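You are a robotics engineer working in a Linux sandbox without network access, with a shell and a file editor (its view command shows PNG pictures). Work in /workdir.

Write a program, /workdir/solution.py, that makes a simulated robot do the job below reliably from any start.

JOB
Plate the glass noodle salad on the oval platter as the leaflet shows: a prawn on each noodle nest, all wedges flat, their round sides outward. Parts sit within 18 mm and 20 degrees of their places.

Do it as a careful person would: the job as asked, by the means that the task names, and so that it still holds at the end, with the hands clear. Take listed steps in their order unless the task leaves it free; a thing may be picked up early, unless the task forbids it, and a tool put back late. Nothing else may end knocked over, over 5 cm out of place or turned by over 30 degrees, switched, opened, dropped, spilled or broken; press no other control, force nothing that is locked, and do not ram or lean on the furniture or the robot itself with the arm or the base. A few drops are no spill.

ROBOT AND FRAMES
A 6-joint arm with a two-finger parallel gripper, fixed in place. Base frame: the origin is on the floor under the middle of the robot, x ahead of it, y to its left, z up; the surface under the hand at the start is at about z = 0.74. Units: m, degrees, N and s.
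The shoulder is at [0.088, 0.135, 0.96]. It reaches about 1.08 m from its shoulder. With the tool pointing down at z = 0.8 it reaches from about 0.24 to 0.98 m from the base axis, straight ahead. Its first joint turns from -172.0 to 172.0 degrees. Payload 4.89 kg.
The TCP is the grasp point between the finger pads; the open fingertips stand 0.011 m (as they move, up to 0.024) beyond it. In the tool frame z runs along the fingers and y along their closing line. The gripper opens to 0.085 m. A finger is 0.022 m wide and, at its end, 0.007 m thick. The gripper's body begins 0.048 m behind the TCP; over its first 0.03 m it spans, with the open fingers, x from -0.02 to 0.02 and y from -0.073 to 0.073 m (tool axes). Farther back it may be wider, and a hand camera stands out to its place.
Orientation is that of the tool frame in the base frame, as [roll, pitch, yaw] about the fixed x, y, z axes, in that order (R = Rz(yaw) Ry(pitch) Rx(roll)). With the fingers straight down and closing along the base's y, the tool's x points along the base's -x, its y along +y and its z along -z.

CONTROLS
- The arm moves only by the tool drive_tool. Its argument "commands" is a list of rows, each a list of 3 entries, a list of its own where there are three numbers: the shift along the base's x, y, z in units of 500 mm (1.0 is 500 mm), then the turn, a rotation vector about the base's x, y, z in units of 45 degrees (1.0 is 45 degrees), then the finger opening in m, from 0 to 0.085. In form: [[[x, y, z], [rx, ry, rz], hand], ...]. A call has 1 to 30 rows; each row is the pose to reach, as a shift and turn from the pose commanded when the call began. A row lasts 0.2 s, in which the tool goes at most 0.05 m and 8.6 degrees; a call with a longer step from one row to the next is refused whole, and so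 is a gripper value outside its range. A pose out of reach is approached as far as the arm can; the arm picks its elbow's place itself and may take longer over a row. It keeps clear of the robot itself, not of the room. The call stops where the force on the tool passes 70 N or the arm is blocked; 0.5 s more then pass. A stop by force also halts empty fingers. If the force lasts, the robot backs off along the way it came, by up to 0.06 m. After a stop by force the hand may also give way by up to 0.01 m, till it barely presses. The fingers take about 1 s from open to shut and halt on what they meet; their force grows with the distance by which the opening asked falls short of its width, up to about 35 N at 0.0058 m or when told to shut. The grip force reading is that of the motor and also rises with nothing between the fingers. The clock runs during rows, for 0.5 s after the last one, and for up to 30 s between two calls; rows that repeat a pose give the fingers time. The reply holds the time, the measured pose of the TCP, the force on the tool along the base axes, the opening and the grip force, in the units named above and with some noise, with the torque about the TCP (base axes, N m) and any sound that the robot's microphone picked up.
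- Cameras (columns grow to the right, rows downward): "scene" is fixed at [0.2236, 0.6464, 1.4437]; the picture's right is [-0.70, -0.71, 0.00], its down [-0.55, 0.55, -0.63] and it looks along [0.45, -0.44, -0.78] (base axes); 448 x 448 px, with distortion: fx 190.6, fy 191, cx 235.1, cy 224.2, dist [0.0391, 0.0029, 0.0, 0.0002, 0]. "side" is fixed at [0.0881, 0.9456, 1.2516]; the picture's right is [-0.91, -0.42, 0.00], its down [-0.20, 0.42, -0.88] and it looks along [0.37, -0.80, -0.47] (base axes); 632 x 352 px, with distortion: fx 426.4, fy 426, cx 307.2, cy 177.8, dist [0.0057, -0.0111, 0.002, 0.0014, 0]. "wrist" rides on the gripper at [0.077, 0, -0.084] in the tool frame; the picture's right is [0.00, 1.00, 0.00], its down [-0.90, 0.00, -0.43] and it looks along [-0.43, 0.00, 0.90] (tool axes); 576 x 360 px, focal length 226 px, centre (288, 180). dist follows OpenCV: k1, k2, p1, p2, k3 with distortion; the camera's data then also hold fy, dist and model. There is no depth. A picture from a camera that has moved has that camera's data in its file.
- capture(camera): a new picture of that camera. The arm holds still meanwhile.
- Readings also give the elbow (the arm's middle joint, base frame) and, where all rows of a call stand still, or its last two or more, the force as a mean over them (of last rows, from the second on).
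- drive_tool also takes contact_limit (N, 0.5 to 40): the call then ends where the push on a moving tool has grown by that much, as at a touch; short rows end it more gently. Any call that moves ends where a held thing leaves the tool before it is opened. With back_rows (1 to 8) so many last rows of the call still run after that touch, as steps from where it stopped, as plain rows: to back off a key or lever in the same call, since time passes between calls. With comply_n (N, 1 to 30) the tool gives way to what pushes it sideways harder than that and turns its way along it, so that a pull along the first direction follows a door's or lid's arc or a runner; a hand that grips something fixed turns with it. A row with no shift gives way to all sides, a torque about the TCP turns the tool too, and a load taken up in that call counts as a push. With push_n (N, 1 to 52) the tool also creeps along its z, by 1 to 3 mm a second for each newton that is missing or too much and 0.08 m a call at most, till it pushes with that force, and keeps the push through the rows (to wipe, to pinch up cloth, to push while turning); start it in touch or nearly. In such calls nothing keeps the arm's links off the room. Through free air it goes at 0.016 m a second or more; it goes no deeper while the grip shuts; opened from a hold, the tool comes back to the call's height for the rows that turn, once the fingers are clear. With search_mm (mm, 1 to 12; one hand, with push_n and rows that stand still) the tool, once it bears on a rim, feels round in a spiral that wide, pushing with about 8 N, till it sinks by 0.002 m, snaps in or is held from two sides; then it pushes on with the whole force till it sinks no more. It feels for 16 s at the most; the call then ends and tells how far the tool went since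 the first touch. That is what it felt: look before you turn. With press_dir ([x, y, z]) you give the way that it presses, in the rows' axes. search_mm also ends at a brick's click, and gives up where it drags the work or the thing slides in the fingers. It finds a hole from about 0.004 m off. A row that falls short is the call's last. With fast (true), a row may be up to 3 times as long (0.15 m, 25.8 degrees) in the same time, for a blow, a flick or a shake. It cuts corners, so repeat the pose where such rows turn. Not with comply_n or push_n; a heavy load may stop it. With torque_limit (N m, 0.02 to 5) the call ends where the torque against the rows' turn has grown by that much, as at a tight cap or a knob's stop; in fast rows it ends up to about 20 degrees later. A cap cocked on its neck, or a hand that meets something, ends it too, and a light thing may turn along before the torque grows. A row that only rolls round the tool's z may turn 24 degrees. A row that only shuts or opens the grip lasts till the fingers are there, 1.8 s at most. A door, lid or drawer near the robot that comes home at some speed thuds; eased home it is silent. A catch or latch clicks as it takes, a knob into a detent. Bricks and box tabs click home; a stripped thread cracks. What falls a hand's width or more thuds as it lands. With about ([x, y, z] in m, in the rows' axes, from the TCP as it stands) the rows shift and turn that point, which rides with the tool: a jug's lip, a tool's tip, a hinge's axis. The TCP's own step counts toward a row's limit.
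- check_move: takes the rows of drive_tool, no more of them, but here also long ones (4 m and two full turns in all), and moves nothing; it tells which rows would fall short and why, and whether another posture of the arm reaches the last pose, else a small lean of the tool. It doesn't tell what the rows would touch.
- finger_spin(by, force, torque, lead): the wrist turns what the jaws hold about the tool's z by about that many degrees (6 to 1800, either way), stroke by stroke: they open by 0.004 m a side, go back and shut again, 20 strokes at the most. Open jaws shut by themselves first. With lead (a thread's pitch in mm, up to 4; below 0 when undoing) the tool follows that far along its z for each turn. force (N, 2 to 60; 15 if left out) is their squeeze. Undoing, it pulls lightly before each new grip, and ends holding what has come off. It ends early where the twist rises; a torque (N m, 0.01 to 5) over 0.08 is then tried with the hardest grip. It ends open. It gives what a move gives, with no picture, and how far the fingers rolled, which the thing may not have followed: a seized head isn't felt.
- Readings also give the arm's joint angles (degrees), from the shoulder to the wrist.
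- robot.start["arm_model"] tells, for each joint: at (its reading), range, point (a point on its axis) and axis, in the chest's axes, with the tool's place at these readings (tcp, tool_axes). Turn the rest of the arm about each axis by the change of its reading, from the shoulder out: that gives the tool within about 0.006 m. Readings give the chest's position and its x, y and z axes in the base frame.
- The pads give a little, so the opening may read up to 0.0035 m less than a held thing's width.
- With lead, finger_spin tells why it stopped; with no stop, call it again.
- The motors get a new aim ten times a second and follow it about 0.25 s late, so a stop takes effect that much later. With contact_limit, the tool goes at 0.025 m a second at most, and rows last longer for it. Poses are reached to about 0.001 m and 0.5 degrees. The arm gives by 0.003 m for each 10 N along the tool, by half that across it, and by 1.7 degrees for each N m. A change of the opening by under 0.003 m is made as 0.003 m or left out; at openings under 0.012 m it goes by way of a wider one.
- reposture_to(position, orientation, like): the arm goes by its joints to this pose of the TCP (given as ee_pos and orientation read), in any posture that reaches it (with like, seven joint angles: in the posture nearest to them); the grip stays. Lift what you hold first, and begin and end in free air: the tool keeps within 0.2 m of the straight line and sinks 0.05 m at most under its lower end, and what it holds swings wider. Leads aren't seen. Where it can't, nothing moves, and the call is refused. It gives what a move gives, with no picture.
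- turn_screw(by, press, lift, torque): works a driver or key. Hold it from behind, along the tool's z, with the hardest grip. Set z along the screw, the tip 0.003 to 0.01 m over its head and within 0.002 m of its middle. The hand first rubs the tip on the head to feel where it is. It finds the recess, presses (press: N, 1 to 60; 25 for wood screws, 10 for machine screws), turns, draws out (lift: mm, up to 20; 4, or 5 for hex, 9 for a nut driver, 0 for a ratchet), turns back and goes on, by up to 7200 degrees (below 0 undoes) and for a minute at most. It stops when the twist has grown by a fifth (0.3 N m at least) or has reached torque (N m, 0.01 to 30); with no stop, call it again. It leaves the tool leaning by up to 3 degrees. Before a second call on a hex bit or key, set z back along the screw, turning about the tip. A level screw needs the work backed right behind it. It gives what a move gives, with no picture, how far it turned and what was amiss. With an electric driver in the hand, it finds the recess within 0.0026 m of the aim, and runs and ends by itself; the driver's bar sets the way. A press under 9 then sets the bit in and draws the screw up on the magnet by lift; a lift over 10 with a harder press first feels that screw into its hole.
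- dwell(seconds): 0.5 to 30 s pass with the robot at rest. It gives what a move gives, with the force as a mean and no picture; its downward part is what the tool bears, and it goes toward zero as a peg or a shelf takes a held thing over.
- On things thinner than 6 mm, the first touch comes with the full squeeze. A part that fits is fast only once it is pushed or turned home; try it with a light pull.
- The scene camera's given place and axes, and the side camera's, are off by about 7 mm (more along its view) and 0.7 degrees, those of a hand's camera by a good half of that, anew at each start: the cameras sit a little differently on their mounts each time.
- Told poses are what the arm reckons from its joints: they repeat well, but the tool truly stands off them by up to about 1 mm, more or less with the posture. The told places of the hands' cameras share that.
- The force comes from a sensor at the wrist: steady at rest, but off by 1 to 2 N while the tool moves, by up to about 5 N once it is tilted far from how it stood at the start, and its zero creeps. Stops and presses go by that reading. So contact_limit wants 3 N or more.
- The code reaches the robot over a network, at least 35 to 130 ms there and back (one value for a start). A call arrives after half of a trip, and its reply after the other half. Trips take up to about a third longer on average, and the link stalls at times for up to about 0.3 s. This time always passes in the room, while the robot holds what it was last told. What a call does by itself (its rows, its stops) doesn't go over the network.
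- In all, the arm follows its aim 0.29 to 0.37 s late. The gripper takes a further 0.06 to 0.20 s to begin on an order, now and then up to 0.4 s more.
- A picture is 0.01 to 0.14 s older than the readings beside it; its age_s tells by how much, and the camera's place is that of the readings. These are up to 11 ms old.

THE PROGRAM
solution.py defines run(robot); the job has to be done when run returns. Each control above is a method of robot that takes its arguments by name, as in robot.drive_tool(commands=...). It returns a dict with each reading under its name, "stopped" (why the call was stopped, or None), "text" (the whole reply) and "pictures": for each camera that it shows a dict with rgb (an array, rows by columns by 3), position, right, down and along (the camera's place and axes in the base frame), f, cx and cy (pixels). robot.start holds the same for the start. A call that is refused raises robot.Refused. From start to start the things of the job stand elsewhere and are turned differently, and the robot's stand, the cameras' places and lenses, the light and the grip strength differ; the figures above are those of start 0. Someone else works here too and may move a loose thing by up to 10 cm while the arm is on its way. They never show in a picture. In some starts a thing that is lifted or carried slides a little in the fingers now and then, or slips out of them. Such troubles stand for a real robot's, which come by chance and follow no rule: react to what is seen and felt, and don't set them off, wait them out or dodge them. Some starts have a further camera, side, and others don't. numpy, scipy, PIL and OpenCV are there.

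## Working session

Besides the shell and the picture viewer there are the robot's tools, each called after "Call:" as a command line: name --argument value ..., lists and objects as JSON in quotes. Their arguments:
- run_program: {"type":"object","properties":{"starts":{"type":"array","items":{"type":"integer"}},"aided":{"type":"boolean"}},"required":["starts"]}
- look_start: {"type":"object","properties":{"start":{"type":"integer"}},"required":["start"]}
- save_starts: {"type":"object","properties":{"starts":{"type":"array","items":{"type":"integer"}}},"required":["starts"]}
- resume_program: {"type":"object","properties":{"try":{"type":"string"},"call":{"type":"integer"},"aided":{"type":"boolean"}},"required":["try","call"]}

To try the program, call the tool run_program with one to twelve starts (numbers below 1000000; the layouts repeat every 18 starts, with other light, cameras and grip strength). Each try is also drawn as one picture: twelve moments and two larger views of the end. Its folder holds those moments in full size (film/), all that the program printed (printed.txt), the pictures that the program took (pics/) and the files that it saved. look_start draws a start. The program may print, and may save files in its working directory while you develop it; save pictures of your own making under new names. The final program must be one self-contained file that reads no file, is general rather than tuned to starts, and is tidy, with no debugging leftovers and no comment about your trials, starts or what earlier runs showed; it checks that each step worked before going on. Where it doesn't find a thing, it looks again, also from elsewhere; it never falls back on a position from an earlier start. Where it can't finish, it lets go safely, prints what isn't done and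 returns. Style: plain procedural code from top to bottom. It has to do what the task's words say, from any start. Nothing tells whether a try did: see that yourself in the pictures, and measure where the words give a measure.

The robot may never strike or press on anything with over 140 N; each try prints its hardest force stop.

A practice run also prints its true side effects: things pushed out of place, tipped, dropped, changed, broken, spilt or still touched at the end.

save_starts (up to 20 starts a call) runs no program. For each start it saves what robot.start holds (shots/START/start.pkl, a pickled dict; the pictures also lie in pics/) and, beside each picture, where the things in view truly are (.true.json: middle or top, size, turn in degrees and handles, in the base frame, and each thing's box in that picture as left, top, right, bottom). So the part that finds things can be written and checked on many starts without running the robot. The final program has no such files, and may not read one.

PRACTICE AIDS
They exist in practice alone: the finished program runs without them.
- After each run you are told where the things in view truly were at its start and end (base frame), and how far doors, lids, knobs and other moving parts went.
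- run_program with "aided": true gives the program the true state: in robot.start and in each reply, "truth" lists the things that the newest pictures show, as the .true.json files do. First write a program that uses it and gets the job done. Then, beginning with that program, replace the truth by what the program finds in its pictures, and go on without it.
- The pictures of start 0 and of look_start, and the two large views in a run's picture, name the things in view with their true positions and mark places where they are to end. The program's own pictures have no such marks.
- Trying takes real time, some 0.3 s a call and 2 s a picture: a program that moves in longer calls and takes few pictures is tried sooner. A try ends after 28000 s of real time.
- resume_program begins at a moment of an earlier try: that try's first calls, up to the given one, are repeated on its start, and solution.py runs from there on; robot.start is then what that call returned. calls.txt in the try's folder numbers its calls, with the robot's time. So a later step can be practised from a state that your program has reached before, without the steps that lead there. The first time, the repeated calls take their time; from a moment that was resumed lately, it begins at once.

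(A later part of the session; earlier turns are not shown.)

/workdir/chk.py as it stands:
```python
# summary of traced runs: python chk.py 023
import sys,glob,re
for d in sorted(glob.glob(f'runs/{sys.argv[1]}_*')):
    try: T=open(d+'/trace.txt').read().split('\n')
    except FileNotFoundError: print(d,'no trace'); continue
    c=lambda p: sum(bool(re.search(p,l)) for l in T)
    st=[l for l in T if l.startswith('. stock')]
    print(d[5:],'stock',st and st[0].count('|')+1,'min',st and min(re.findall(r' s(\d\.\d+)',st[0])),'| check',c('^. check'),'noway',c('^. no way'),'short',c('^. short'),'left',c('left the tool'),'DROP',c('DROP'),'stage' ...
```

Call:
run_program --starts '[137,142,139,150,155,159]' --aided false

```text
start 137: the program ran to its end; ended at 936 s after 796 calls; force stops 0; side effects: none; picture: runs/023_start137/film.png
truly, at the start (base frame, m): oval platter middle [0.407, 0.532, 0.751], turned -43.0 degrees; glass noodle nest middle [0.507, 0.149, 0.758], turned 144.0 degrees; prawn middle [0.776, 0.214, 0.747], turned -79.0 degrees; glass noodle nest middle [0.583, 0.309, 0.763], turned -36.0 degrees; prawn middle [0.633, 0.265, 0.757], turned -45.0 degrees; glass noodle nest middle [0.697, 0.396, 0.763], turned 67.0 degrees; prawn middle [0.678, 0.18, 0.757], turned 62.0 degrees; tomato wedge middle [0.488, 0.692, 0.746], turned -49.0 degrees; onion wedge middle [0.056, 0.7, 0.756], turned -92.0 degrees; tomato wedge middle [0.192, 0.659, 0.756], turned -62.0 degrees; onion wedge middle [0.129, 0.723, 0.756], turned -45.0 degrees; tomato wedge middle [0.246, 0.713, 0.756], turned -28.0 degrees; onion wedge middle [0.182, 0.776, 0.756], turned -62.0 degrees; tomato wedge middle [0.106, 0.887, 0.746], turned 166.0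 degrees; onion wedge middle [0.41, 0.928, 0.746], turned 21.0 degrees; lime wedge middle [0.623, 0.207, 0.756], turned 130.0 degrees
truly, at the end (base frame, m): oval platter middle [0.407, 0.532, 0.751], turned -43.0 degrees; glass noodle nest middle [0.45, 0.491, 0.759], turned 102.0 degrees; prawn middle [0.365, 0.572, 0.779], turned -45.0 degrees; glass noodle nest middle [0.366, 0.57, 0.759], turned -34.0 degrees; prawn middle [0.45, 0.49, 0.779], turned 36.0 degrees; glass noodle nest middle [0.409, 0.531, 0.759], turned 53.0 degrees; prawn middle [0.409, 0.531, 0.779], turned -2.0 degrees; tomato wedge middle [0.388, 0.468, 0.752], turned 137.0 degrees; onion wedge middle [0.503, 0.519, 0.752], turned -43.0 degrees; tomato wedge middle [0.314, 0.543, 0.752], turned 137.0 degrees; onion wedge middle [0.43, 0.593, 0.752], turned -43.0 degrees; tomato wedge middle [0.349, 0.504, 0.752], turned 137.0 degrees; onion wedge middle [0.389, 0.625, 0.752], turned -43.0 degrees; tomato wedge middle [0.426, 0.437, 0.752], turned 137.0 degrees; onion wedge middle [0.471, 0.557, 0.752], turned -43.0 degrees; lime wedge middle [0.509, 0.465, 0.752], turned -133.0 degrees
. time 936.3 real 864

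start 142: the program ran to its end; ended at 1016 s after 816 calls; force stops 0; side effects: none; picture: runs/023_start142/film.png
truly, at the start (base frame, m): oval platter middle [0.431, 0.137, 0.751], turned 149.0 degrees; glass noodle nest middle [0.291, -0.331, 0.76], turned -16.0 degrees; prawn middle [0.396, -0.337, 0.751], turned 101.0 degrees; glass noodle nest middle [0.44, -0.13, 0.763], turned -107.0 degrees; prawn middle [0.461, -0.195, 0.757], turned 177.0 degrees; glass noodle nest middle [0.569, -0.364, 0.753], turned 111.0 degrees; prawn middle [0.477, -0.377, 0.747], turned 120.0 degrees; tomato wedge middle [0.51, 0.593, 0.746], turned 144.0 degrees; onion wedge middle [0.299, 0.453, 0.756], turned -30.0 degrees; tomato wedge middle [0.402, 0.38, 0.756], turned -107.0 degrees; onion wedge middle [0.402, 0.47, 0.756], turned -90.0 degrees; tomato wedge middle [0.478, 0.38, 0.756], turned -73.0 degrees; onion wedge middle [0.453, 0.468, 0.756], turned -59.0 degrees; tomato wedge middle [0.403, 0.556, 0.746], turned -8.0 degrees; onion wedge middle [0.562, 0.375, 0.756], turned 78.0 degrees; lime wedge middle [0.454, -0.269, 0.756], turned 25.0 degrees
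truly, at the end (base frame, m): oval platter middle [0.431, 0.137, 0.751], turned 149.0 degrees; glass noodle nest middle [0.433, 0.137, 0.759], turned -20.0 degrees; prawn middle [0.434, 0.138, 0.779], turned 9.0 degrees; glass noodle nest middle [0.382, 0.166, 0.759], turned -108.0 degrees; prawn middle [0.483, 0.108, 0.779], turned 49.0 degrees; glass noodle nest middle [0.483, 0.106, 0.759], turned 110.0 degrees; prawn middle [0.384, 0.167, 0.779], turned -31.0 degrees; tomato wedge middle [0.47, 0.05, 0.752], turned 149.0 degrees; onion wedge middle [0.527, 0.146, 0.752], turned -30.0 degrees; tomato wedge middle [0.336, 0.128, 0.752], turned 149.0 degrees; onion wedge middle [0.486, 0.175, 0.752], turned -31.0 degrees; tomato wedge middle [0.379, 0.099, 0.752], turned 149.0 degrees; onion wedge middle [0.44, 0.202, 0.752], turned -30.0 degrees; tomato wedge middle [0.425, 0.071, 0.752], turned 149.0 degrees; onion wedge middle [0.394, 0.225, 0.752], turned -31.0 degrees; lime wedge middle [0.545, 0.096, 0.752], turned -121.0 degrees
The nest did not come up.
. time 1016.0 real 917

start 139: the program ran to its end; ended at 1290 s after 1148 calls; force stops 0; side effects: none; picture: runs/023_start139/film.png
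truly, at the start (base frame, m): oval platter middle [0.509, 0.117, 0.751], turned -89.0 degrees; glass noodle nest middle [0.546, -0.245, 0.763], turned 53.0 degrees; prawn middle [0.265, -0.008, 0.747], turned 149.0 degrees; glass noodle nest middle [0.457, -0.125, 0.763], turned -32.0 degrees; prawn middle [0.435, -0.21, 0.757], turned -90.0 degrees; glass noodle nest middle [0.606, -0.351, 0.753], turned -43.0 degrees; prawn middle [0.504, -0.359, 0.747], turned -58.0 degrees; tomato wedge middle [0.32, 0.285, 0.746], turned -63.0 degrees; onion wedge middle [0.298, 0.507, 0.756], turned 86.0 degrees; tomato wedge middle [0.395, 0.394, 0.756], turned -99.0 degrees; onion wedge middle [0.402, 0.47, 0.756], turned -90.0 degrees; tomato wedge middle [0.478, 0.38, 0.756], turned -73.0 degrees; onion wedge middle [0.478, 0.47, 0.756], turned -107.0 degrees; tomato wedge middle [0.329, 0.167, 0.746], turned -41.0 degrees; onion wedge middle [0.259, 0.385, 0.746], turned 0.0 degrees; lime wedge middle [0.465, -0.285, 0.756], turned -107.0 degrees
truly, at the end (base frame, m): oval platter middle [0.461, 0.156, 0.751], turned -89.0 degrees; glass noodle nest middle [0.461, 0.154, 0.759], turned 6.0 degrees; prawn middle [0.46, 0.097, 0.779], turned -10.0 degrees; glass noodle nest middle [0.459, 0.214, 0.759], turned -60.0 degrees; prawn middle [0.46, 0.155, 0.779], turned -50.0 degrees; glass noodle nest middle [0.461, 0.097, 0.759], turned -43.0 degrees; prawn middle [0.46, 0.216, 0.779], turned -90.0 degrees; tomato wedge middle [0.404, 0.234, 0.752], turned 90.0 degrees; onion wedge middle [0.517, 0.078, 0.752], turned -90.0 degrees; tomato wedge middle [0.405, 0.078, 0.752], turned 90.0 degrees; onion wedge middle [0.52, 0.184, 0.752], turned -90.0 degrees; tomato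 wedge middle [0.4, 0.129, 0.752], turned 91.0 degrees; onion wedge middle [0.515, 0.235, 0.752], turned -90.0 degrees; tomato wedge middle [0.4, 0.182, 0.752], turned 90.0 degrees; onion wedge middle [0.52, 0.129, 0.752], turned -89.0 degrees; lime wedge middle [0.482, 0.038, 0.752], turned -179.0 degrees
. time 1289.7 real 1168

start 150: the program ran to its end; ended at 1015 s after 856 calls; force stops 0; side effects: none; picture: runs/023_start150/film.png
truly, at the start (base frame, m): oval platter middle [0.498, 0.105, 0.751], turned -174.0 degrees; glass noodle nest middle [0.508, -0.376, 0.753], turned 18.0 degrees; prawn middle [0.35, -0.081, 0.753], turned 155.0 degrees; glass noodle nest middle [0.49, -0.13, 0.763], turned -107.0 degrees; prawn middle [0.455, -0.225, 0.757], turned -89.0 degrees; glass noodle nest middle [0.672, -0.219, 0.753], turned 93.0 degrees; prawn middle [0.381, -0.195, 0.757], turned -32.0 degrees; tomato wedge middle [0.417, 0.286, 0.746], turned -86.0 degrees; onion wedge middle [0.395, 0.503, 0.756], turned -76.0 degrees; tomato wedge middle [0.452, 0.38, 0.756], turned -107.0 degrees; onion wedge middle [0.452, 0.47, 0.756], turned -90.0 degrees; tomato wedge middle [0.528, 0.38, 0.756], turned -73.0 degrees; onion wedge middle [0.505, 0.438, 0.756], turned 175.0 degrees; tomato wedge middle [0.634, 0.528, 0.754], turned -116.0 degrees; onion wedge middle [0.661, 0.453, 0.753], turned 161.0 degrees; lime wedge middle [0.515, -0.285, 0.756], turned -107.0 degrees
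truly, at the end (base frame, m): oval platter middle [0.498, 0.105, 0.751], turned -174.0 degrees; glass noodle nest middle [0.442, 0.1, 0.759], turned 23.0 degrees; prawn middle [0.443, 0.1, 0.779], turned -94.0 degrees; glass noodle nest middle [0.556, 0.11, 0.759], turned -100.0 degrees; prawn middle [0.556, 0.11, 0.779], turned -175.0 degrees; glass noodle nest middle [0.499, 0.105, 0.759], turned 99.0 degrees; prawn middle [0.501, 0.105, 0.779], turned -135.0 degrees; tomato wedge middle [0.571, 0.169, 0.752], turned 5.0 degrees; onion wedge middle [0.428, 0.042, 0.752], turned -175.0 degrees; tomato wedge middle [0.467, 0.162, 0.752], turned 6.0 degrees; onion wedge middle [0.479, 0.043, 0.752], turned -174.0 degrees; tomato wedge middle [0.519, 0.168, 0.752], turned 6.0 degrees; onion wedge middle [0.582, 0.057, 0.752], turned -174.0 degrees; tomato wedge middle [0.416, 0.153, 0.752], turned 6.0 degrees; onion wedge middle [0.529, 0.048, 0.752], turned -175.0 degrees; lime wedge middle [0.384, 0.072, 0.752], turned 95.0 degrees
The tomato did not come up.
. time 1014.5 real 924

start 155: the program ran to its end; ended at 889 s after 773 calls; force stops 0; side effects: none; picture: runs/023_start155/film.png
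truly, at the start (base frame, m): oval platter middle [0.407, 0.532, 0.751], turned -43.0 degrees; glass noodle nest middle [0.507, 0.149, 0.758], turned 144.0 degrees; prawn middle [0.776, 0.214, 0.747], turned -79.0 degrees; glass noodle nest middle [0.583, 0.309, 0.763], turned -36.0 degrees; prawn middle [0.633, 0.265, 0.757], turned -45.0 degrees; glass noodle nest middle [0.697, 0.396, 0.763], turned 67.0 degrees; prawn middle [0.678, 0.18, 0.757], turned 62.0 degrees; tomato wedge middle [0.488, 0.692, 0.746], turned -49.0 degrees; onion wedge middle [0.056, 0.7, 0.756], turned -92.0 degrees; tomato wedge middle [0.192, 0.659, 0.756], turned -62.0 degrees; onion wedge middle [0.129, 0.723, 0.756], turned -45.0 degrees; tomato wedge middle [0.246, 0.713, 0.756], turned -28.0 degrees; onion wedge middle [0.182, 0.776, 0.756], turned -62.0 degrees; tomato wedge middle [0.106, 0.887, 0.746], turned 166.0 degrees; onion wedge middle [0.41, 0.928, 0.746], turned 21.0 degrees; lime wedge middle [0.623, 0.207, 0.756], turned 130.0 degrees
truly, at the end (base frame, m): oval platter middle [0.407, 0.532, 0.751], turned -43.0 degrees; glass noodle nest middle [0.451, 0.491, 0.759], turned 102.0 degrees; prawn middle [0.366, 0.573, 0.779], turned -45.0 degrees; glass noodle nest middle [0.366, 0.572, 0.759], turned -34.0 degrees; prawn middle [0.45, 0.49, 0.779], turned 36.0 degrees; glass noodle nest middle [0.409, 0.531, 0.759], turned 24.0 degrees; prawn middle [0.409, 0.531, 0.779], turned -3.0 degrees; tomato wedge middle [0.387, 0.469, 0.752], turned 137.0 degrees; onion wedge middle [0.503, 0.519, 0.752], turned -43.0 degrees; tomato wedge middle [0.313, 0.544, 0.752], turned 137.0 degrees; onion wedge middle [0.43, 0.593, 0.752], turned -43.0 degrees; tomato wedge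 middle [0.348, 0.505, 0.752], turned 137.0 degrees; onion wedge middle [0.389, 0.626, 0.752], turned -43.0 degrees; tomato wedge middle [0.426, 0.436, 0.752], turned 137.0 degrees; onion wedge middle [0.47, 0.559, 0.752], turned -43.0 degrees; lime wedge middle [0.509, 0.466, 0.752], turned -133.0 degrees
. time 888.6 real 811

start 159: the program ran to its end; ended at 1045 s after 849 calls; force stops 0; side effects: none; picture: runs/023_start159/film.png
truly, at the start (base frame, m): oval platter middle [0.593, 0.071, 0.751], turned 5.0 degrees; glass noodle nest middle [0.418, -0.125, 0.759], turned 167.0 degrees; prawn middle [0.516, -0.279, 0.757], turned 157.0 degrees; glass noodle nest middle [0.59, -0.13, 0.763], turned -107.0 degrees; prawn middle [0.57, -0.204, 0.757], turned 56.0 degrees; glass noodle nest middle [0.755, -0.332, 0.759], turned 178.0 degrees; prawn middle [0.42, -0.207, 0.752], turned 164.0 degrees; tomato wedge middle [0.508, 0.264, 0.746], turned -37.0 degrees; onion wedge middle [0.47, 0.507, 0.756], turned 23.0 degrees; tomato wedge middle [0.552, 0.38, 0.756], turned -107.0 degrees; onion wedge middle [0.552, 0.47, 0.756], turned -90.0 degrees; tomato wedge middle [0.628, 0.38, 0.756], turned -73.0 degrees; onion wedge middle [0.628, 0.47, 0.756], turned -107.0 degrees; tomato wedge middle [0.678, 0.237, 0.746], turned 124.0 degrees; onion wedge middle [0.77, 0.563, 0.746], turned 70.0 degrees; lime wedge middle [0.615, -0.285, 0.756], turned -107.0 degrees
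truly, at the end (base frame, m): oval platter middle [0.593, 0.071, 0.751], turned 5.0 degrees; glass noodle nest middle [0.598, 0.072, 0.759], turned 172.0 degrees; prawn middle [0.651, 0.075, 0.779], turned -176.0 degrees; glass noodle nest middle [0.651, 0.076, 0.759], turned -101.0 degrees; prawn middle [0.535, 0.067, 0.779], turned -97.0 degrees; glass noodle nest middle [0.534, 0.068, 0.759], turned 161.0 degrees; prawn middle [0.596, 0.073, 0.779], turned -137.0 degrees; tomato wedge middle [0.614, 0.134, 0.752], turned 5.0 degrees; onion wedge middle [0.571, 0.009, 0.752], turned -175.0 degrees; tomato wedge middle [0.562, 0.13, 0.752], turned 5.0 degrees; onion wedge middle [0.622, 0.014, 0.752], turned -175.0 degrees; tomato wedge middle [0.51, 0.121, 0.752], turned 5.0 degrees; onion wedge middle [0.674, 0.022, 0.752], turned -175.0 degrees; tomato wedge middle [0.664, 0.134, 0.752], turned 5.0 degrees; onion wedge middle [0.519, 0.009, 0.752], turned -175.0 degrees; lime wedge middle [0.476, 0.04, 0.752], turned 95.0 degrees
The nest did not get to its place.
. time 1045.2 real 949
```

```bash
cd /workdir && python3 chk.py 023; grep -h "^. check" runs/023*/trace.txt | cut -c1-190 | awk 'NR%3==1' | head -24; for s in 150 159 142; do grep -v "^. check" runs/023_start$s/trace.txt | grep -B12 -A3 "did not" | cut -c1-170 | awk '/^. grip/{g=g" "$3":"$5; next} {if(g!=""){print ". grip"g; g=""} print}'; echo; done
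```

```text
023_start137 stock 17 min 1.23 | check 0 noway 0 short 1 left 0 DROP 0 stage 0 drag 0 search 0 notup 0 notthere 0 moved 0 NOT DONE 0 ['. time 936.3 real 864']
023_start139 stock 17 min 0.96 | check 0 noway 0 short 2 left 0 DROP 0 stage 2 drag 2 search 0 notup 0 notthere 0 moved 0 NOT DONE 0 ['. time 1289.7 real 1168']
023_start142 stock 17 min 1.12 | check 1 noway 0 short 2 left 0 DROP 0 stage 0 drag 0 search 0 notup 1 notthere 0 moved 0 NOT DONE 0 ['. time 1016.0 real 917']
023_start150 stock 17 min 1.27 | check 13 noway 0 short 1 left 0 DROP 0 stage 0 drag 0 search 0 notup 1 notthere 0 moved 0 NOT DONE 0 ['. time 1014.5 real 924']
023_start155 stock 17 min 1.23 | check 0 noway 0 short 1 left 0 DROP 0 stage 0 drag 0 search 0 notup 0 notthere 0 moved 0 NOT DONE 0 ['. time 888.6 real 811']
023_start159 stock 17 min 1.15 | check 0 noway 0 short 1 left 0 DROP 0 stage 0 drag 0 search 0 notup 0 notthere 1 moved 0 NOT DONE 0 ['. time 1045.2 real 949']
. check 5 [0.2564, -0.1387, 0.776] 34  row 4, 5 (row 4: the arm would meet the robot's body; short by 0.008 m and 0.0 degrees; another posture of the arm reaches the last 
. check 4 [0.3397, -0.0723, 0.7736] 25  row 4 (row 4: the arm would meet the robot's body; short by 0.014 m and 0.0 degrees; no clear posture reaches the last pose from her
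. check 4 [0.337, -0.0725, 0.7715] 25  row 4 (row 4: the arm would meet the robot's body; short by 0.025 m and 0.0 degrees; no clear posture reaches the last pose from her
. check 5 [0.3369, -0.0739, 0.7723] 25  row 5 (row 5: the arm would meet the robot's body; short by 0.025 m and 0.0 degrees; no clear posture reaches the last pose from her
. check 5 [0.3368, -0.0731, 0.7741] 25  row 5 (row 5: the arm would meet the robot's body; short by 0.023 m and 0.0 degrees; no clear posture reaches the last pose from her
. way [[20, -277, 86], [25, -60, 86]]
. held tomato None f1.3 []
. platter [0.0548, -0.104, 0.0] 0.0157 78
. placed [-0.1886, -0.7382, -0.5] None [0.6, -1.3, 0.9] 1.4
. look25 tomato[468, 161, 752] y6 t0 s1.53 | tomato[519, 168, 752] y6 t0 s1.11 | prawn[444, 100, 779] y-89 t0 s1.73
. step ('tomato', 0.078, -0.056, 180) 1 743.0
. look26 tomato[635, 528, 755] y-115 t18 s1.85
. plan tomato cost 1.3 width 0.0250 entry 0.0380 snug False lean 18 rel [0.0005, -0.0001, 0.0197] goal [0.4156, 0.1534, 0.753] 
. down None [0.1369, -0.2736, 0.1418] [1.0, -1.3, 1.0]
. grip 0.0246:[0.9]
. held tomato 0.02 f0.2 []
. placed [0.1, -0.1, -0.2842] None [0.7, -1.4, 1.1] 0.0
The tomato did not come up.
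. look27 tomato[637, 528, 755] y-115 t20 s1.80
. step ('tomato', 0.078, -0.056, 180) 2 779.5
. look28 tomato[637, 528, 755] y-115 t17 s1.85

. platter [-0.1397, -0.0396, 0.0] 0.0073 85
. placed [-0.1376, -0.0604, -0.0288] None [-0.2, 0.4, 0.5] 0.7
. look3 nest[597, 72, 759] y0 t0 s1.49 | nest[651, 76, 759] y0 t0 s1.36
. step ('nest', 0.058, 0.0, 0) 1 184.2
. look4 nest[755, -331, 759] y1 t13 s1.78
. plan nest cost 1.7 width 0.0518 entry 0.0648 snug False lean 13 rel [-0.0, 0.0, 0.0127] goal [0.5343, 0.0668, 0.7597] 
. down None [-0.0172, 0.0763, -0.0738] [0.7, 0.2, 0.5]
. grip 0.051:[1.0]
. held nest None f0.6 []
. way [[-130, 417, 90], [58, 0, 86]]
. held nest 0.24 f0.0 []
. placed [0.0, -0.1, 0.3994] None [0.2, 0.3, 0.8] 0.1
The nest did not get to its place.
. look5 nest[595, 73, 759] y0 t0 s1.63 | nest[647, 76, 764] y-7 t8 s1.96
. look6 nest[596, 72, 759] y0 t0 s1.84
. look7 

. held nest None f1.0 []
. platter [-0.0557, 0.1373, 0.0] 0.1145 86
. placed [0.366, -0.1505, 0.7] None [0.1, -0.3, -0.6] 1.1
. look1 nest[384, 165, 759] y0 t0 s1.93 | onion[318, 202, 752] y-123 t0 s0.89 | lime[299, 168, 755] y72 t90 s0.77
. step ('nest', 0.0, 0.0, 0) 1 133.4
. look2 nest[292, -332, 758] y-1 t14 s1.81
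. plan nest cost 1.7 width 0.0518 entry 0.0648 snug False lean 14 rel [-0.0, 0.0, 0.0127] goal [0.432, 0.1365, 0.7591] 
. down None [0.4231, -0.8178, -0.237] [-0.7, -0.2, 0.4]
. grip 0.051:[0.4] 0.0506:[1.4]
. held nest 0.78 f0.1 []
. placed [0.0, 0.1, -0.5376] None [-1.0, -0.3, 0.2] 0.0
The nest did not come up.
. look3 nest[292, -331, 758] y-1 t14 s1.74
. step ('nest', 0.0, 0.0, 0) 2 174.0
. look4 nest[294, -329, 758] y-1 t14 s1.52
```

```bash
cd /workdir && grep -E "^. (step|platter|no way|plan)" runs/023_start139/trace.txt | cut -c1-130 | head -75
```

```text
. step ('nest', -0.058, 0.0, 0) 1 66.7
. plan nest cost 1.7 width 0.0520 entry 0.0650 snug False lean 0 rel [-0.0, 0.0, 0.0126] goal [0.5071, 0.1745, 0.7596] 
. platter [0.1092, 1.0927, 0.0] 0.1187 83
. step ('nest', 0.0, 0.0, 0) 1 133.9
. plan nest cost 1.7 width 0.0520 entry 0.0650 snug False lean 0 rel [-0.0, 0.0, 0.0126] goal [0.5082, 0.1165, 0.7596] 
. platter [-50.6231, 39.3005, 0.0] 14.7782 11
. platter [-0.19, 0.4908, 0.0] 0.2052 67
. step ('nest', 0.058, 0.0, 0) 1 181.1
. plan nest cost 1.7 width 0.0518 entry 0.0648 snug False lean 0 rel [-0.0, 0.0, 0.0127] goal [0.4603, 0.0977, 0.7596] 
. platter [-0.2898, 0.4235, 0.0] 0.1785 50
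. step ('prawn', 0.058, 0.0, 80) 1 226.3
. plan prawn cost 6.4 width 0.0397 entry 0.0527 snug False lean 24 rel [-0.0059, 0.0021, 0.0203] goal [0.46, 0.0971, 0.7791] 
. platter [-0.1765, 0.1841, 0.0] 0.2378 79
. step ('prawn', 0.0, 0.0, 40) 1 298.1
. plan prawn cost 2.1 width 0.0398 entry 0.0528 snug False lean 0 rel [-0.0005, 0.0006, 0.0178] goal [0.46, 0.1547, 0.7791] 
. platter [0.4059, 0.0931, 0.0] 0.388 67
. step ('prawn', -0.058, 0.0, 0) 1 356.1
. plan prawn cost 2.5 width 0.0397 entry 0.0527 snug False lean 0 rel [-0.0009, 0.0008, 0.0178] goal [0.4605, 0.2138, 0.7791] 
. platter [-0.2124, 0.7608, 0.0] 0.609 57
. step ('onion', -0.078, 0.056, 0) 1 443.9
. plan onion cost 1.3 width 0.0210 entry 0.0340 snug False lean 0 rel [0.0005, -0.0001, 0.0198] goal [0.5154, 0.234, 0.7531] 
. platter [-0.012, 0.2718, 0.0] 0.5861 58
. step ('onion', -0.026, 0.06, 0) 1 491.8
. plan nest cost 2.4 width 0.0520 entry 0.0650 snug False lean 0 rel [-0.0, -0.0, 0.0191] goal [0.5424, 0.4265, 0.7636] STAGE
. step ('onion', -0.026, 0.06, 0) 2 532.2
. plan onion cost 1.3 width 0.0210 entry 0.0340 snug False lean 0 rel [0.0005, -0.0001, 0.0198] goal [0.5198, 0.1821, 0.7531] 
. platter [0.0276, 0.6411, 0.0] 0.7677 57
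. step ('onion', 0.026, 0.06, 0) 1 573.5
. plan onion cost 1.3 width 0.0210 entry 0.0340 snug False lean 0 rel [0.0005, -0.0001, 0.0198] goal [0.5201, 0.1301, 0.7531] 
. platter [-0.5395, -0.0537, 0.0] 0.706 51
. step ('onion', 0.078, 0.056, 0) 1 622.7
. plan onion cost 1.3 width 0.0210 entry 0.0340 snug False lean 0 rel [0.0005, -0.0001, 0.0198] goal [0.5165, 0.078, 0.7531] 
. platter [-0.3121, -0.1691, 0.0] 0.4754 61
. step ('tomato', -0.078, -0.056, 180) 1 671.9
. plan tomato cost 1.3 width 0.0250 entry 0.0380 snug False lean 0 rel [0.0005, -0.0001, 0.0197] goal [0.4034, 0.2333, 0.7531] 
. platter [-0.0986, 0.2072, 0.0] 0.4268 49
. step ('tomato', -0.026, -0.06, 180) 1 718.8
. step ('tomato', -0.026, -0.06, 180) 2 797.5
. plan tomato cost 1.9 width 0.0250 entry 0.0380 snug False lean 0 rel [-0.0035, -0.0001, 0.0197] goal [0.3998, 0.1813, 0.7531] 
. platter [-0.1193, -0.218, 0.0] 0.3839 49
. step ('tomato', 0.026, -0.06, 180) 1 832.3
. plan tomato cost 1.3 width 0.0250 entry 0.0380 snug False lean 0 rel [0.0005, -0.0001, 0.0197] goal [0.4001, 0.1293, 0.7531] 
. platter [0.1002, 0.2149, 0.0] 0.2471 50
. step ('tomato', 0.078, -0.056, 180) 1 879.0
. plan tomato cost 1.9 width 0.0250 entry 0.0380 snug False lean 0 rel [-0.0035, -0.0001, 0.0197] goal [0.4045, 0.0773, 0.7531] 
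. platter [0.3058, 0.1768, 0.0] 0.2407 64
. step ('lime', 0.118, 0.022, -90) 1 925.5
. plan lime cost 1.3 width 0.0190 entry 0.0320 snug False lean 0 rel [0.0004, -0.0, 0.0198] goal [0.4827, 0.0378, 0.7531] 
. platter [-0.3171, 0.3225, 0.0] 0.4629 68
. step ('lime', 0.118, -0.022, -90) 1 969.7
. plan lime cost 1.3 width 0.0190 entry 0.0320 snug False lean 0 rel [0.0004, -0.0, 0.0198] goal [0.4387, 0.0375, 0.7531] 
. platter [-0.1042, 0.4287, 0.0] 0.1942 39
. step ('bowl', -0.115, 0.0, 0) 1 1016.4
. plan bowl cost 1.5 width 0.0500 entry 0.0630 snug False lean 0 rel [-0.0, 0.0, 0.0205] goal [0.4592, 0.2707, 0.7586] 
. platter [-0.1473, -0.0207, 0.0] 0.3265 62
. step ('nest', -0.058, 0.0, 0) 2 1096.8
. plan prawn cost 2.2 width 0.0398 entry 0.0528 snug False lean 0 rel [-0.0005, 0.0006, 0.0178] goal [0.4524, 0.4116, 0.7576] STAG
. step ('nest', -0.058, 0.0, 0) 3 1156.2
. plan nest cost 1.7 width 0.0520 entry 0.0650 snug False lean 0 rel [0.0, 0.0, 0.0126] goal [0.4596, 0.2137, 0.7596] 
. platter [-0.0985, 0.2848, 0.0] 0.6497 57
. step ('prawn', -0.058, 0.0, 0) 2 1192.5
. plan prawn cost 2.1 width 0.0398 entry 0.0528 snug False lean 0 rel [-0.0005, 0.0006, 0.0178] goal [0.4597, 0.2146, 0.7791] 
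. platter [-0.126, 0.3251, 0.0] 0.5074 49
```

```bash
cd /workdir && ls && wc -l src/*.py && cat build.sh final.sh tr.sh && cp -r src src_v021 && ls tries 2>/dev/null | tail -20
```

```text
build.sh
chk.py
data
dev.py
e1.py
e2.py
e3.py
ed.py
exp
final.py
final.sh
lib0.py
o1.txt
o2.txt
off.py
pics
rl.py
runs
shots
sol.py
solution.py
src
src_v008
src_v010
src_v012
src_v014
src_v016
src_v017
src_v019
src_v020
start0
t1.py
t10.py
t11.py
t12.py
t13.py
t14.py
t15.py
t16.py
t17.py
t18.py
t19.py
t2.py
t20.py
t21.py
t22.py
t23.py
t24.py
t25.py
t26.py
t27.py
t28.py
t29.py
t3.py
t30.py
t31.py
t32.py
t33.py
t34.py
t35.py
t36.py
t37.py
t38.py
t39.py
t4.py
t40.py
t41.py
t42.py
t43.py
t44.py
t45.py
t46.py
t47.py
t48.py
t49.py
t5.py
t50.py
t51.py
t52.py
t6.py
t7.py
t8.py
t9.py
tools_mont.py
tr.sh
  120 src/a_head.py
  107 src/b_shapes.py
  138 src/c_views.py
  213 src/d_room.py
  285 src/e_parts.py
  222 src/f_arm.py
  217 src/g_survey.py
  229 src/h_grasp.py
  369 src/i_main.py
   49 src/z_trace.py
 1949 total
#!/bin/sh
cd /workdir; cat src/*.py > sol.py; cp sol.py solution.py
#!/bin/sh
# the clean program: no traces
cd /workdir; cat src/[a-i]*.py | grep -v -E '^\s*trace(_[a-z]+)?\(' > final.py; cp final.py solution.py
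#!/bin/sh
# tr.sh dir 'from-pattern' n width : compact trace
grep -v -E "^. (platter|end)" runs/$1/trace.txt | awk '/^. grip/{g=g" "$3":"$5; next} {if(g!=""){print ". grip"g; g=""} print}' | sed -n "/$2/,\$p" | head -$3 | sed 's/stopped in row [0-9]*: the force on the tool changed[^[]*/TOUCH /; s/ cost / c/; s/ snug False//' | cut -c1-${4:-170}
```

```bash
cd /workdir && cat src/h_grasp.py
```

```text
# ---------------------------------------------------------------- planning a move

# For a part that lies flat: the heights over its underside between which the pads bear on it, and those for the tips.
HOLD_HEIGHTS = {"nest": ((0.010, 0.018), (0.005, 0.008, 0.0115)), "prawn": ((0.004, 0.010), (0.002, 0.004)),
                "bowl": ((0.012, 0.024), (0.007, 0.0115))}
HOLD_HEIGHTS.update(dict.fromkeys(WEDGES, ((0.0, 0.013), (0.0025, 0.005, 0.008, 0.0107))))
TIPPED = 56  # a standing part that is let go at this lean falls flat
FLIPPED = {"prawn": 110, "nest": 122}  # and one that is upside down falls on its other side
# Soft food is dented when the jaws are sent much more than a millimetre under its width, so they close by small steps.
GRIP_STEP = 0.0004
# By kind: the grip force that is enough, and how far under the part's width the jaws are sent at first and at most.
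SQUEEZE = {"nest": (0.8, 0.0008, 0.006), "prawn": (0.8, 0.0, 0.006), "bowl": (10.0, 0.003, 0.006)}
SQUEEZE.update(dict.fromkeys(WEDGES, (0.8, 0.0004, 0.004)))


def resting(part):
    """A part's frame with z up as it lies, and its body in that frame."""
    return make_pose(part.p, part.R @ part.stance.T), BODY[part.kind] @ part.stance.T


def closing_ways(part):
    """Directions in which the fingers may close on a part, in its resting frame, each with its cost."""
    if part.kind == "tomato" and is_upright(part):
        return [(0, 0.0), (180, 0.0)]
    if is_standing(part) or part.kind in WEDGES:
        return [(0, 0.0), (180, 0.0), (90, 5.0), (-90, 5.0)]
    return [(angle, 1.5 * abs(np.sin(np.radians(angle))) * (part.kind == "prawn")) for angle in range(0, 360, 15)]


def hold_heights(part, level):
    """The heights between which the pads bear on a part that is widest at a level, and those for the tips."""
    if is_upright(part):
        return HOLD_HEIGHTS[part.kind]
    tips = np.unique(np.maximum(level + np.array([0.0015, -0.001, -0.004, -0.007]), 0.0016))
    return (max(level - 0.004, 0.0), max(level + 0.004, 0.005)), tips


def grasps(world, part, roll):
    """Ways to hold a part, as tool poses in its resting frame, the best first; roll leans the pads on its sides."""
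    frame, body = resting(part)
    bottom = body[:, 2].min()
    now = yaw_and_lean(world, tool_pose(world))[0]
    pitches = [0, 12, -12, 24, -24, 35, -35] + [46, -46, 51, -51, 60, -60, 71, -71] * (not is_upright(part))
    options = []
    for angle, way_cost in closing_ways(part):
        spin = turn(UP, angle)
        spots = body @ spin
        sides = [spots[sign * spots[:, 1] > (sign * spots[:, 1]).max() - 0.0003].mean(0) for sign in (-1, 1)]
        width, middle = np.ptp(spots[:, 1]), np.mean(sides, axis=0)
        (low, high), tip_heights = hold_heights(part, middle[2] - bottom)
        bearings = np.array([[[side[0], side[1], bottom + z] for z in np.linspace(low, high, 27)] for side in sides])
        twist = abs(yaw_and_lean(world, make_pose(frame.p, frame.R @ spin @ DOWN))[0] - now)
        for pitch in pitches:
            R = turn([1, 0, 0], roll) @ turn([0, 1, 0], pitch) @ DOWN
            for height, offset in grid(tip_heights, np.arange(-0.012, 0.0121, 0.004)):
                tip = np.array([middle[0] + offset, middle[1], bottom + height + 0.011 * abs(R[2, 0])])
                on_pad = (bearings - tip) @ R
                overlap = ((np.abs(on_pad[..., 0]) < 0.0085) & (on_pad[..., 2] < 0)).mean(1).min() * (high - low)
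                if overlap > 0.0019:
                    cost = way_cost + abs(pitch) / 8 + 150 * abs(offset) + 0.012 / overlap + 40 * height + twist / 200
                    options.append(make_pose(spin @ (tip - tip_of(width) * R[:, 2]), spin @ R, width=width, cost=cost))
    return sorted(options, key=lambda grasp: grasp.cost)


def tool_at(frame, grasp):
    return make_pose(posed(frame, grasp.p), frame.R @ grasp.R)


def away_from(pose):
    """The way up along which the pads slide past what is between them."""
    return unit(UP - pose.R[2, 1] * pose.R[:, 1])


def access(world, pose, width, load, parts, gaps):
    """The widest of the gaps with which the fingers get to the pose and away again, or None."""
    if (headroom(world, pose, hand_points(width), parts) < 0.0004
            or headroom(world, aloft(world, pose, np.r_[hand_points(width), load]), load, parts) < 0.004):
        return None
    for gap in gaps:
        if all(headroom(world, shifted(pose, back * away_from(pose)), hand_points(gap), parts) > 0.0004
               for back in (0.0, 0.01, 0.04)):
            return gap
    return None


def release_at(world, part, grasp, goals):
    """The first of the goals at which a part held so can be let go, and the fingers' gap for that; or None."""
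    load, others = local(grasp, resting(part)[1]), all_but(world, part)
    for goal in goals:
        gap = access(world, tool_at(goal, grasp), grasp.width, load, others, grasp.width + np.array([0.008, 0.005]))
        if gap is not None:
            return goal, gap
    return None


def plan_move(world, part, goals, roll=0):
    """The best way to bring a part's resting frame to one of the goals, or None.

    At the goal the fingers have to stand side by side, so that neither is under the part, and not to lie too flat.
    """
    frame, body = resting(part)
    ups, costs = np.array([goal.R[2] for goal in goals]), np.array([goal.cost for goal in goals])
    best = None
    for grasp in grasps(world, part, roll) if goals else ():
        if best is not None and grasp.cost > best.cost:
            break
        pick = tool_at(frame, grasp)
        suited = (np.abs(ups @ grasp.R[:, 1]) < 0.245) & (ups @ grasp.R[:, 2] < -0.3)
        failures = sum(abs(pick.R[:, 1] @ old.R[:, 1]) > 0.9 for old in failures_at(world, part))
        if failures > 1 or not suited.any():
            continue
        gaps = grasp.width + np.array([0.013, 0.009, 0.006])
        entry_gap = access(world, pick, grasp.width, local(grasp, body), all_but(world, part), gaps)
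        if entry_gap is None:
            continue
        snug = headroom(world, pick, hand_points(entry_gap), []) < 0.0018
        cost = grasp.cost + 200 * (gaps[0] - entry_gap) + snug + 3 * failures
        suited &= cost + costs < (np.inf if best is None else best.cost)
        release = release_at(world, part, grasp, [goals[k] for k in np.flatnonzero(suited)])
        if release is not None and gets_to(world, pick) and gets_to(world, tool_at(release[0], grasp)):
            best = SimpleNamespace(part=part, grasp=grasp, pick=pick, entry_gap=entry_gap, snug=snug,
                                   goal=release[0], exit_gap=release[1], cost=cost + release[0].cost)
    return best


def plan_drag(world, part):
    """The pose of the shut fingers on top of a hemmed-in part and a shift after which it can be gripped, or None."""
    frame, body, others = resting(part)[0], posed(part, BODY[part.kind]), all_but(world, part)
    crown = body[body[:, 2] > body[:, 2].max() - 0.001].mean(0)
    holds = grasps(world, part, 0)[:40]

    def sunk(points):
        floors = [support(world, points), furniture(world, points, 0.012), parts_height(others, points, 0.0)]
        return np.sum(points[:, 2] < np.max(floors, axis=0) - 0.003)

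    def is_free(pose, gap):
        return access(world, pose, gap, hand_points(gap), others, [gap]) is not None

    for spare, length, angle in grid([0.02, 0.01], [0.015, 0.03, 0.045], np.arange(0, 360, 15)):
        shift = length * turn(UP, angle)[:, 0]
        if (all(sunk(body + share * shift) <= sunk(body) for share in (0.2, 0.4, 0.7, 1.0))
                and any(is_free(tool_at(shifted(frame, shift), hold), hold.width + spare) for hold in holds)):
            for yaw in heading(part.p) + np.array([0, 30, -30, 60, -60, 90]):
                pose = make_pose(crown + tip_of(0.0) * UP, turn(UP, yaw) @ DOWN)
                if all(is_free(shifted(pose, share * shift), 0.0) for share in (0.0, 0.5, 1.0)):
                    return pose, shift
    return None


def failures_at(world, part):
    """The tool poses from which a part lying about here has not come along."""
    return [pick for pick in world.failed if apart(pick.p, part.p) < 0.025]


def all_but(world, part):
    return [other for other in world.parts if other is not part and not rides_on(other, part)]


def has_room(world, body, parts):
    """Whether a body can be set there without landing on anything but its support."""
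    return (body[:, 2].min() > parts_height(parts, body, 0.0005).max() - 0.002
            and not furniture(world, body, 0.012).any())


def usable(world, part, goals):
    """The goals that have room for a part, the best first."""
    frame, body = resting(part)
    goals = [goal for goal in goals if has_room(world, posed(goal, body), all_but(world, part))]
    return sorted(goals, key=lambda goal: goal.cost + angle_between(goal.R, frame.R) / 360)


def place_of(world, step):
    """The pose that a step of the recipe asks for; that of a prawn is drawn toward the middle of its nest."""
    kind, x, y, yaw = step
    p = posed(world.platter, [x, y, SIZE[kind][2] / 2 + (kind == "prawn") * SIZE["nest"][2]])
    for part in world.parts:
        if kind == "prawn" and part.kind == "nest" and apart(part.p, p) < 0.015:
            p = at_height((part.p + p) / 2, max(p[2], part.p[2] + (SIZE["nest"][2] + SIZE["prawn"][2]) / 2))
    return make_pose(p, world.platter.R @ turn(UP, yaw))


def final_goals(world, part, step):
    """Poses for a part's resting frame at its place: any turn for a round part, and a little aside if need be."""
    if step is None or not is_upright(part):
        return []
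    place = place_of(world, step)
    yaws = range(0, 360, 15) if part.kind in ROUND else [0]
    outward = unit(at_height(place.p - world.platter.p, 0.0))
    shifts = [(0.0, 0 * UP)] + [(500 * way, way * turn(UP, angle) @ outward)
                                for way in (0.003, 0.006) for angle in range(0, 360, 90)]
    return usable(world, part, [make_pose(place.p + shift + 0.0005 * UP, place.R @ turn(UP, yaw), cost=cost)
                                for cost, shift in shifts for yaw in yaws])


def righting_turns(part):
    """Turns of a tumbled part's resting frame after which it falls flat, right side up, when it is let go."""
    if not is_standing(part):
        return [turn(axis, FLIPPED[part.kind]) for axis in COMPASS[::2]]
    return turn([1, 0, 0], [-TIPPED, TIPPED] if part.kind in WEDGES else [-TIPPED])


def free_spots(world, part, shunned):
    """Flat spots with room for a part and the hand, away from the shunned ones: roomy ones in easy reach first."""
    spots = posed(world.table, grid(np.arange(world.near + 0.07, 0.25, 0.015), np.arange(-0.5, 0.5, 0.015), [0.0]))
    spots = spots[oval_size(local(world.platter, spots)) > RIM]
    strain = np.abs(np.hypot(spots[:, 0], spots[:, 1]) - 0.62)
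    order = np.argsort(np.linalg.norm(spots - part.p, axis=1) + 3 * strain)
    others, free = all_but(world, part), []
    for room, berth, most_strain in ((0.05, 0.08, 0.18), (0.04, 0.05, 0.23), (0.03, 0.03, 0.28)):
        around = np.r_[ring(room / 2, 0.0, 12), ring(room, 0.0, 16)]
        for spot in spots[order[strain[order] < most_strain]]:
            if len(free) < 4 and all(apart(spot, other) > 0.07 for other in free + shunned):
                levels = support(world, spot + around)
                if (np.ptp(levels) < 1e-4 and not parts_height(others, spot + around, 0.015).any()
                        and not furniture(world, spot + around, berth).any()):
                    free.append(at_height(spot, levels[0]))
    return free


def staging_goals(world, part, righting=False):
    """Poses on free spots from which a part can be gripped anew: righted, or as it lies but on a spot not yet tried."""
    free = free_spots(world, part, [] if righting else world.staged)
    goals = []
    for lean in righting_turns(part) if righting else [np.eye(3)]:
        for rise in (0.001, 0.003, 0.006) if righting else (0.0005,):
            lift = (rise - (resting(part)[1] @ lean[2]).min()) * UP
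            goals += [make_pose(spot + lift, R, cost=0.3 * rank + 200 * rise)
                      for rank, spot in enumerate(free) for R in turn(UP, np.arange(0, 360, 30)) @ lean]
    return usable(world, part, goals)
```

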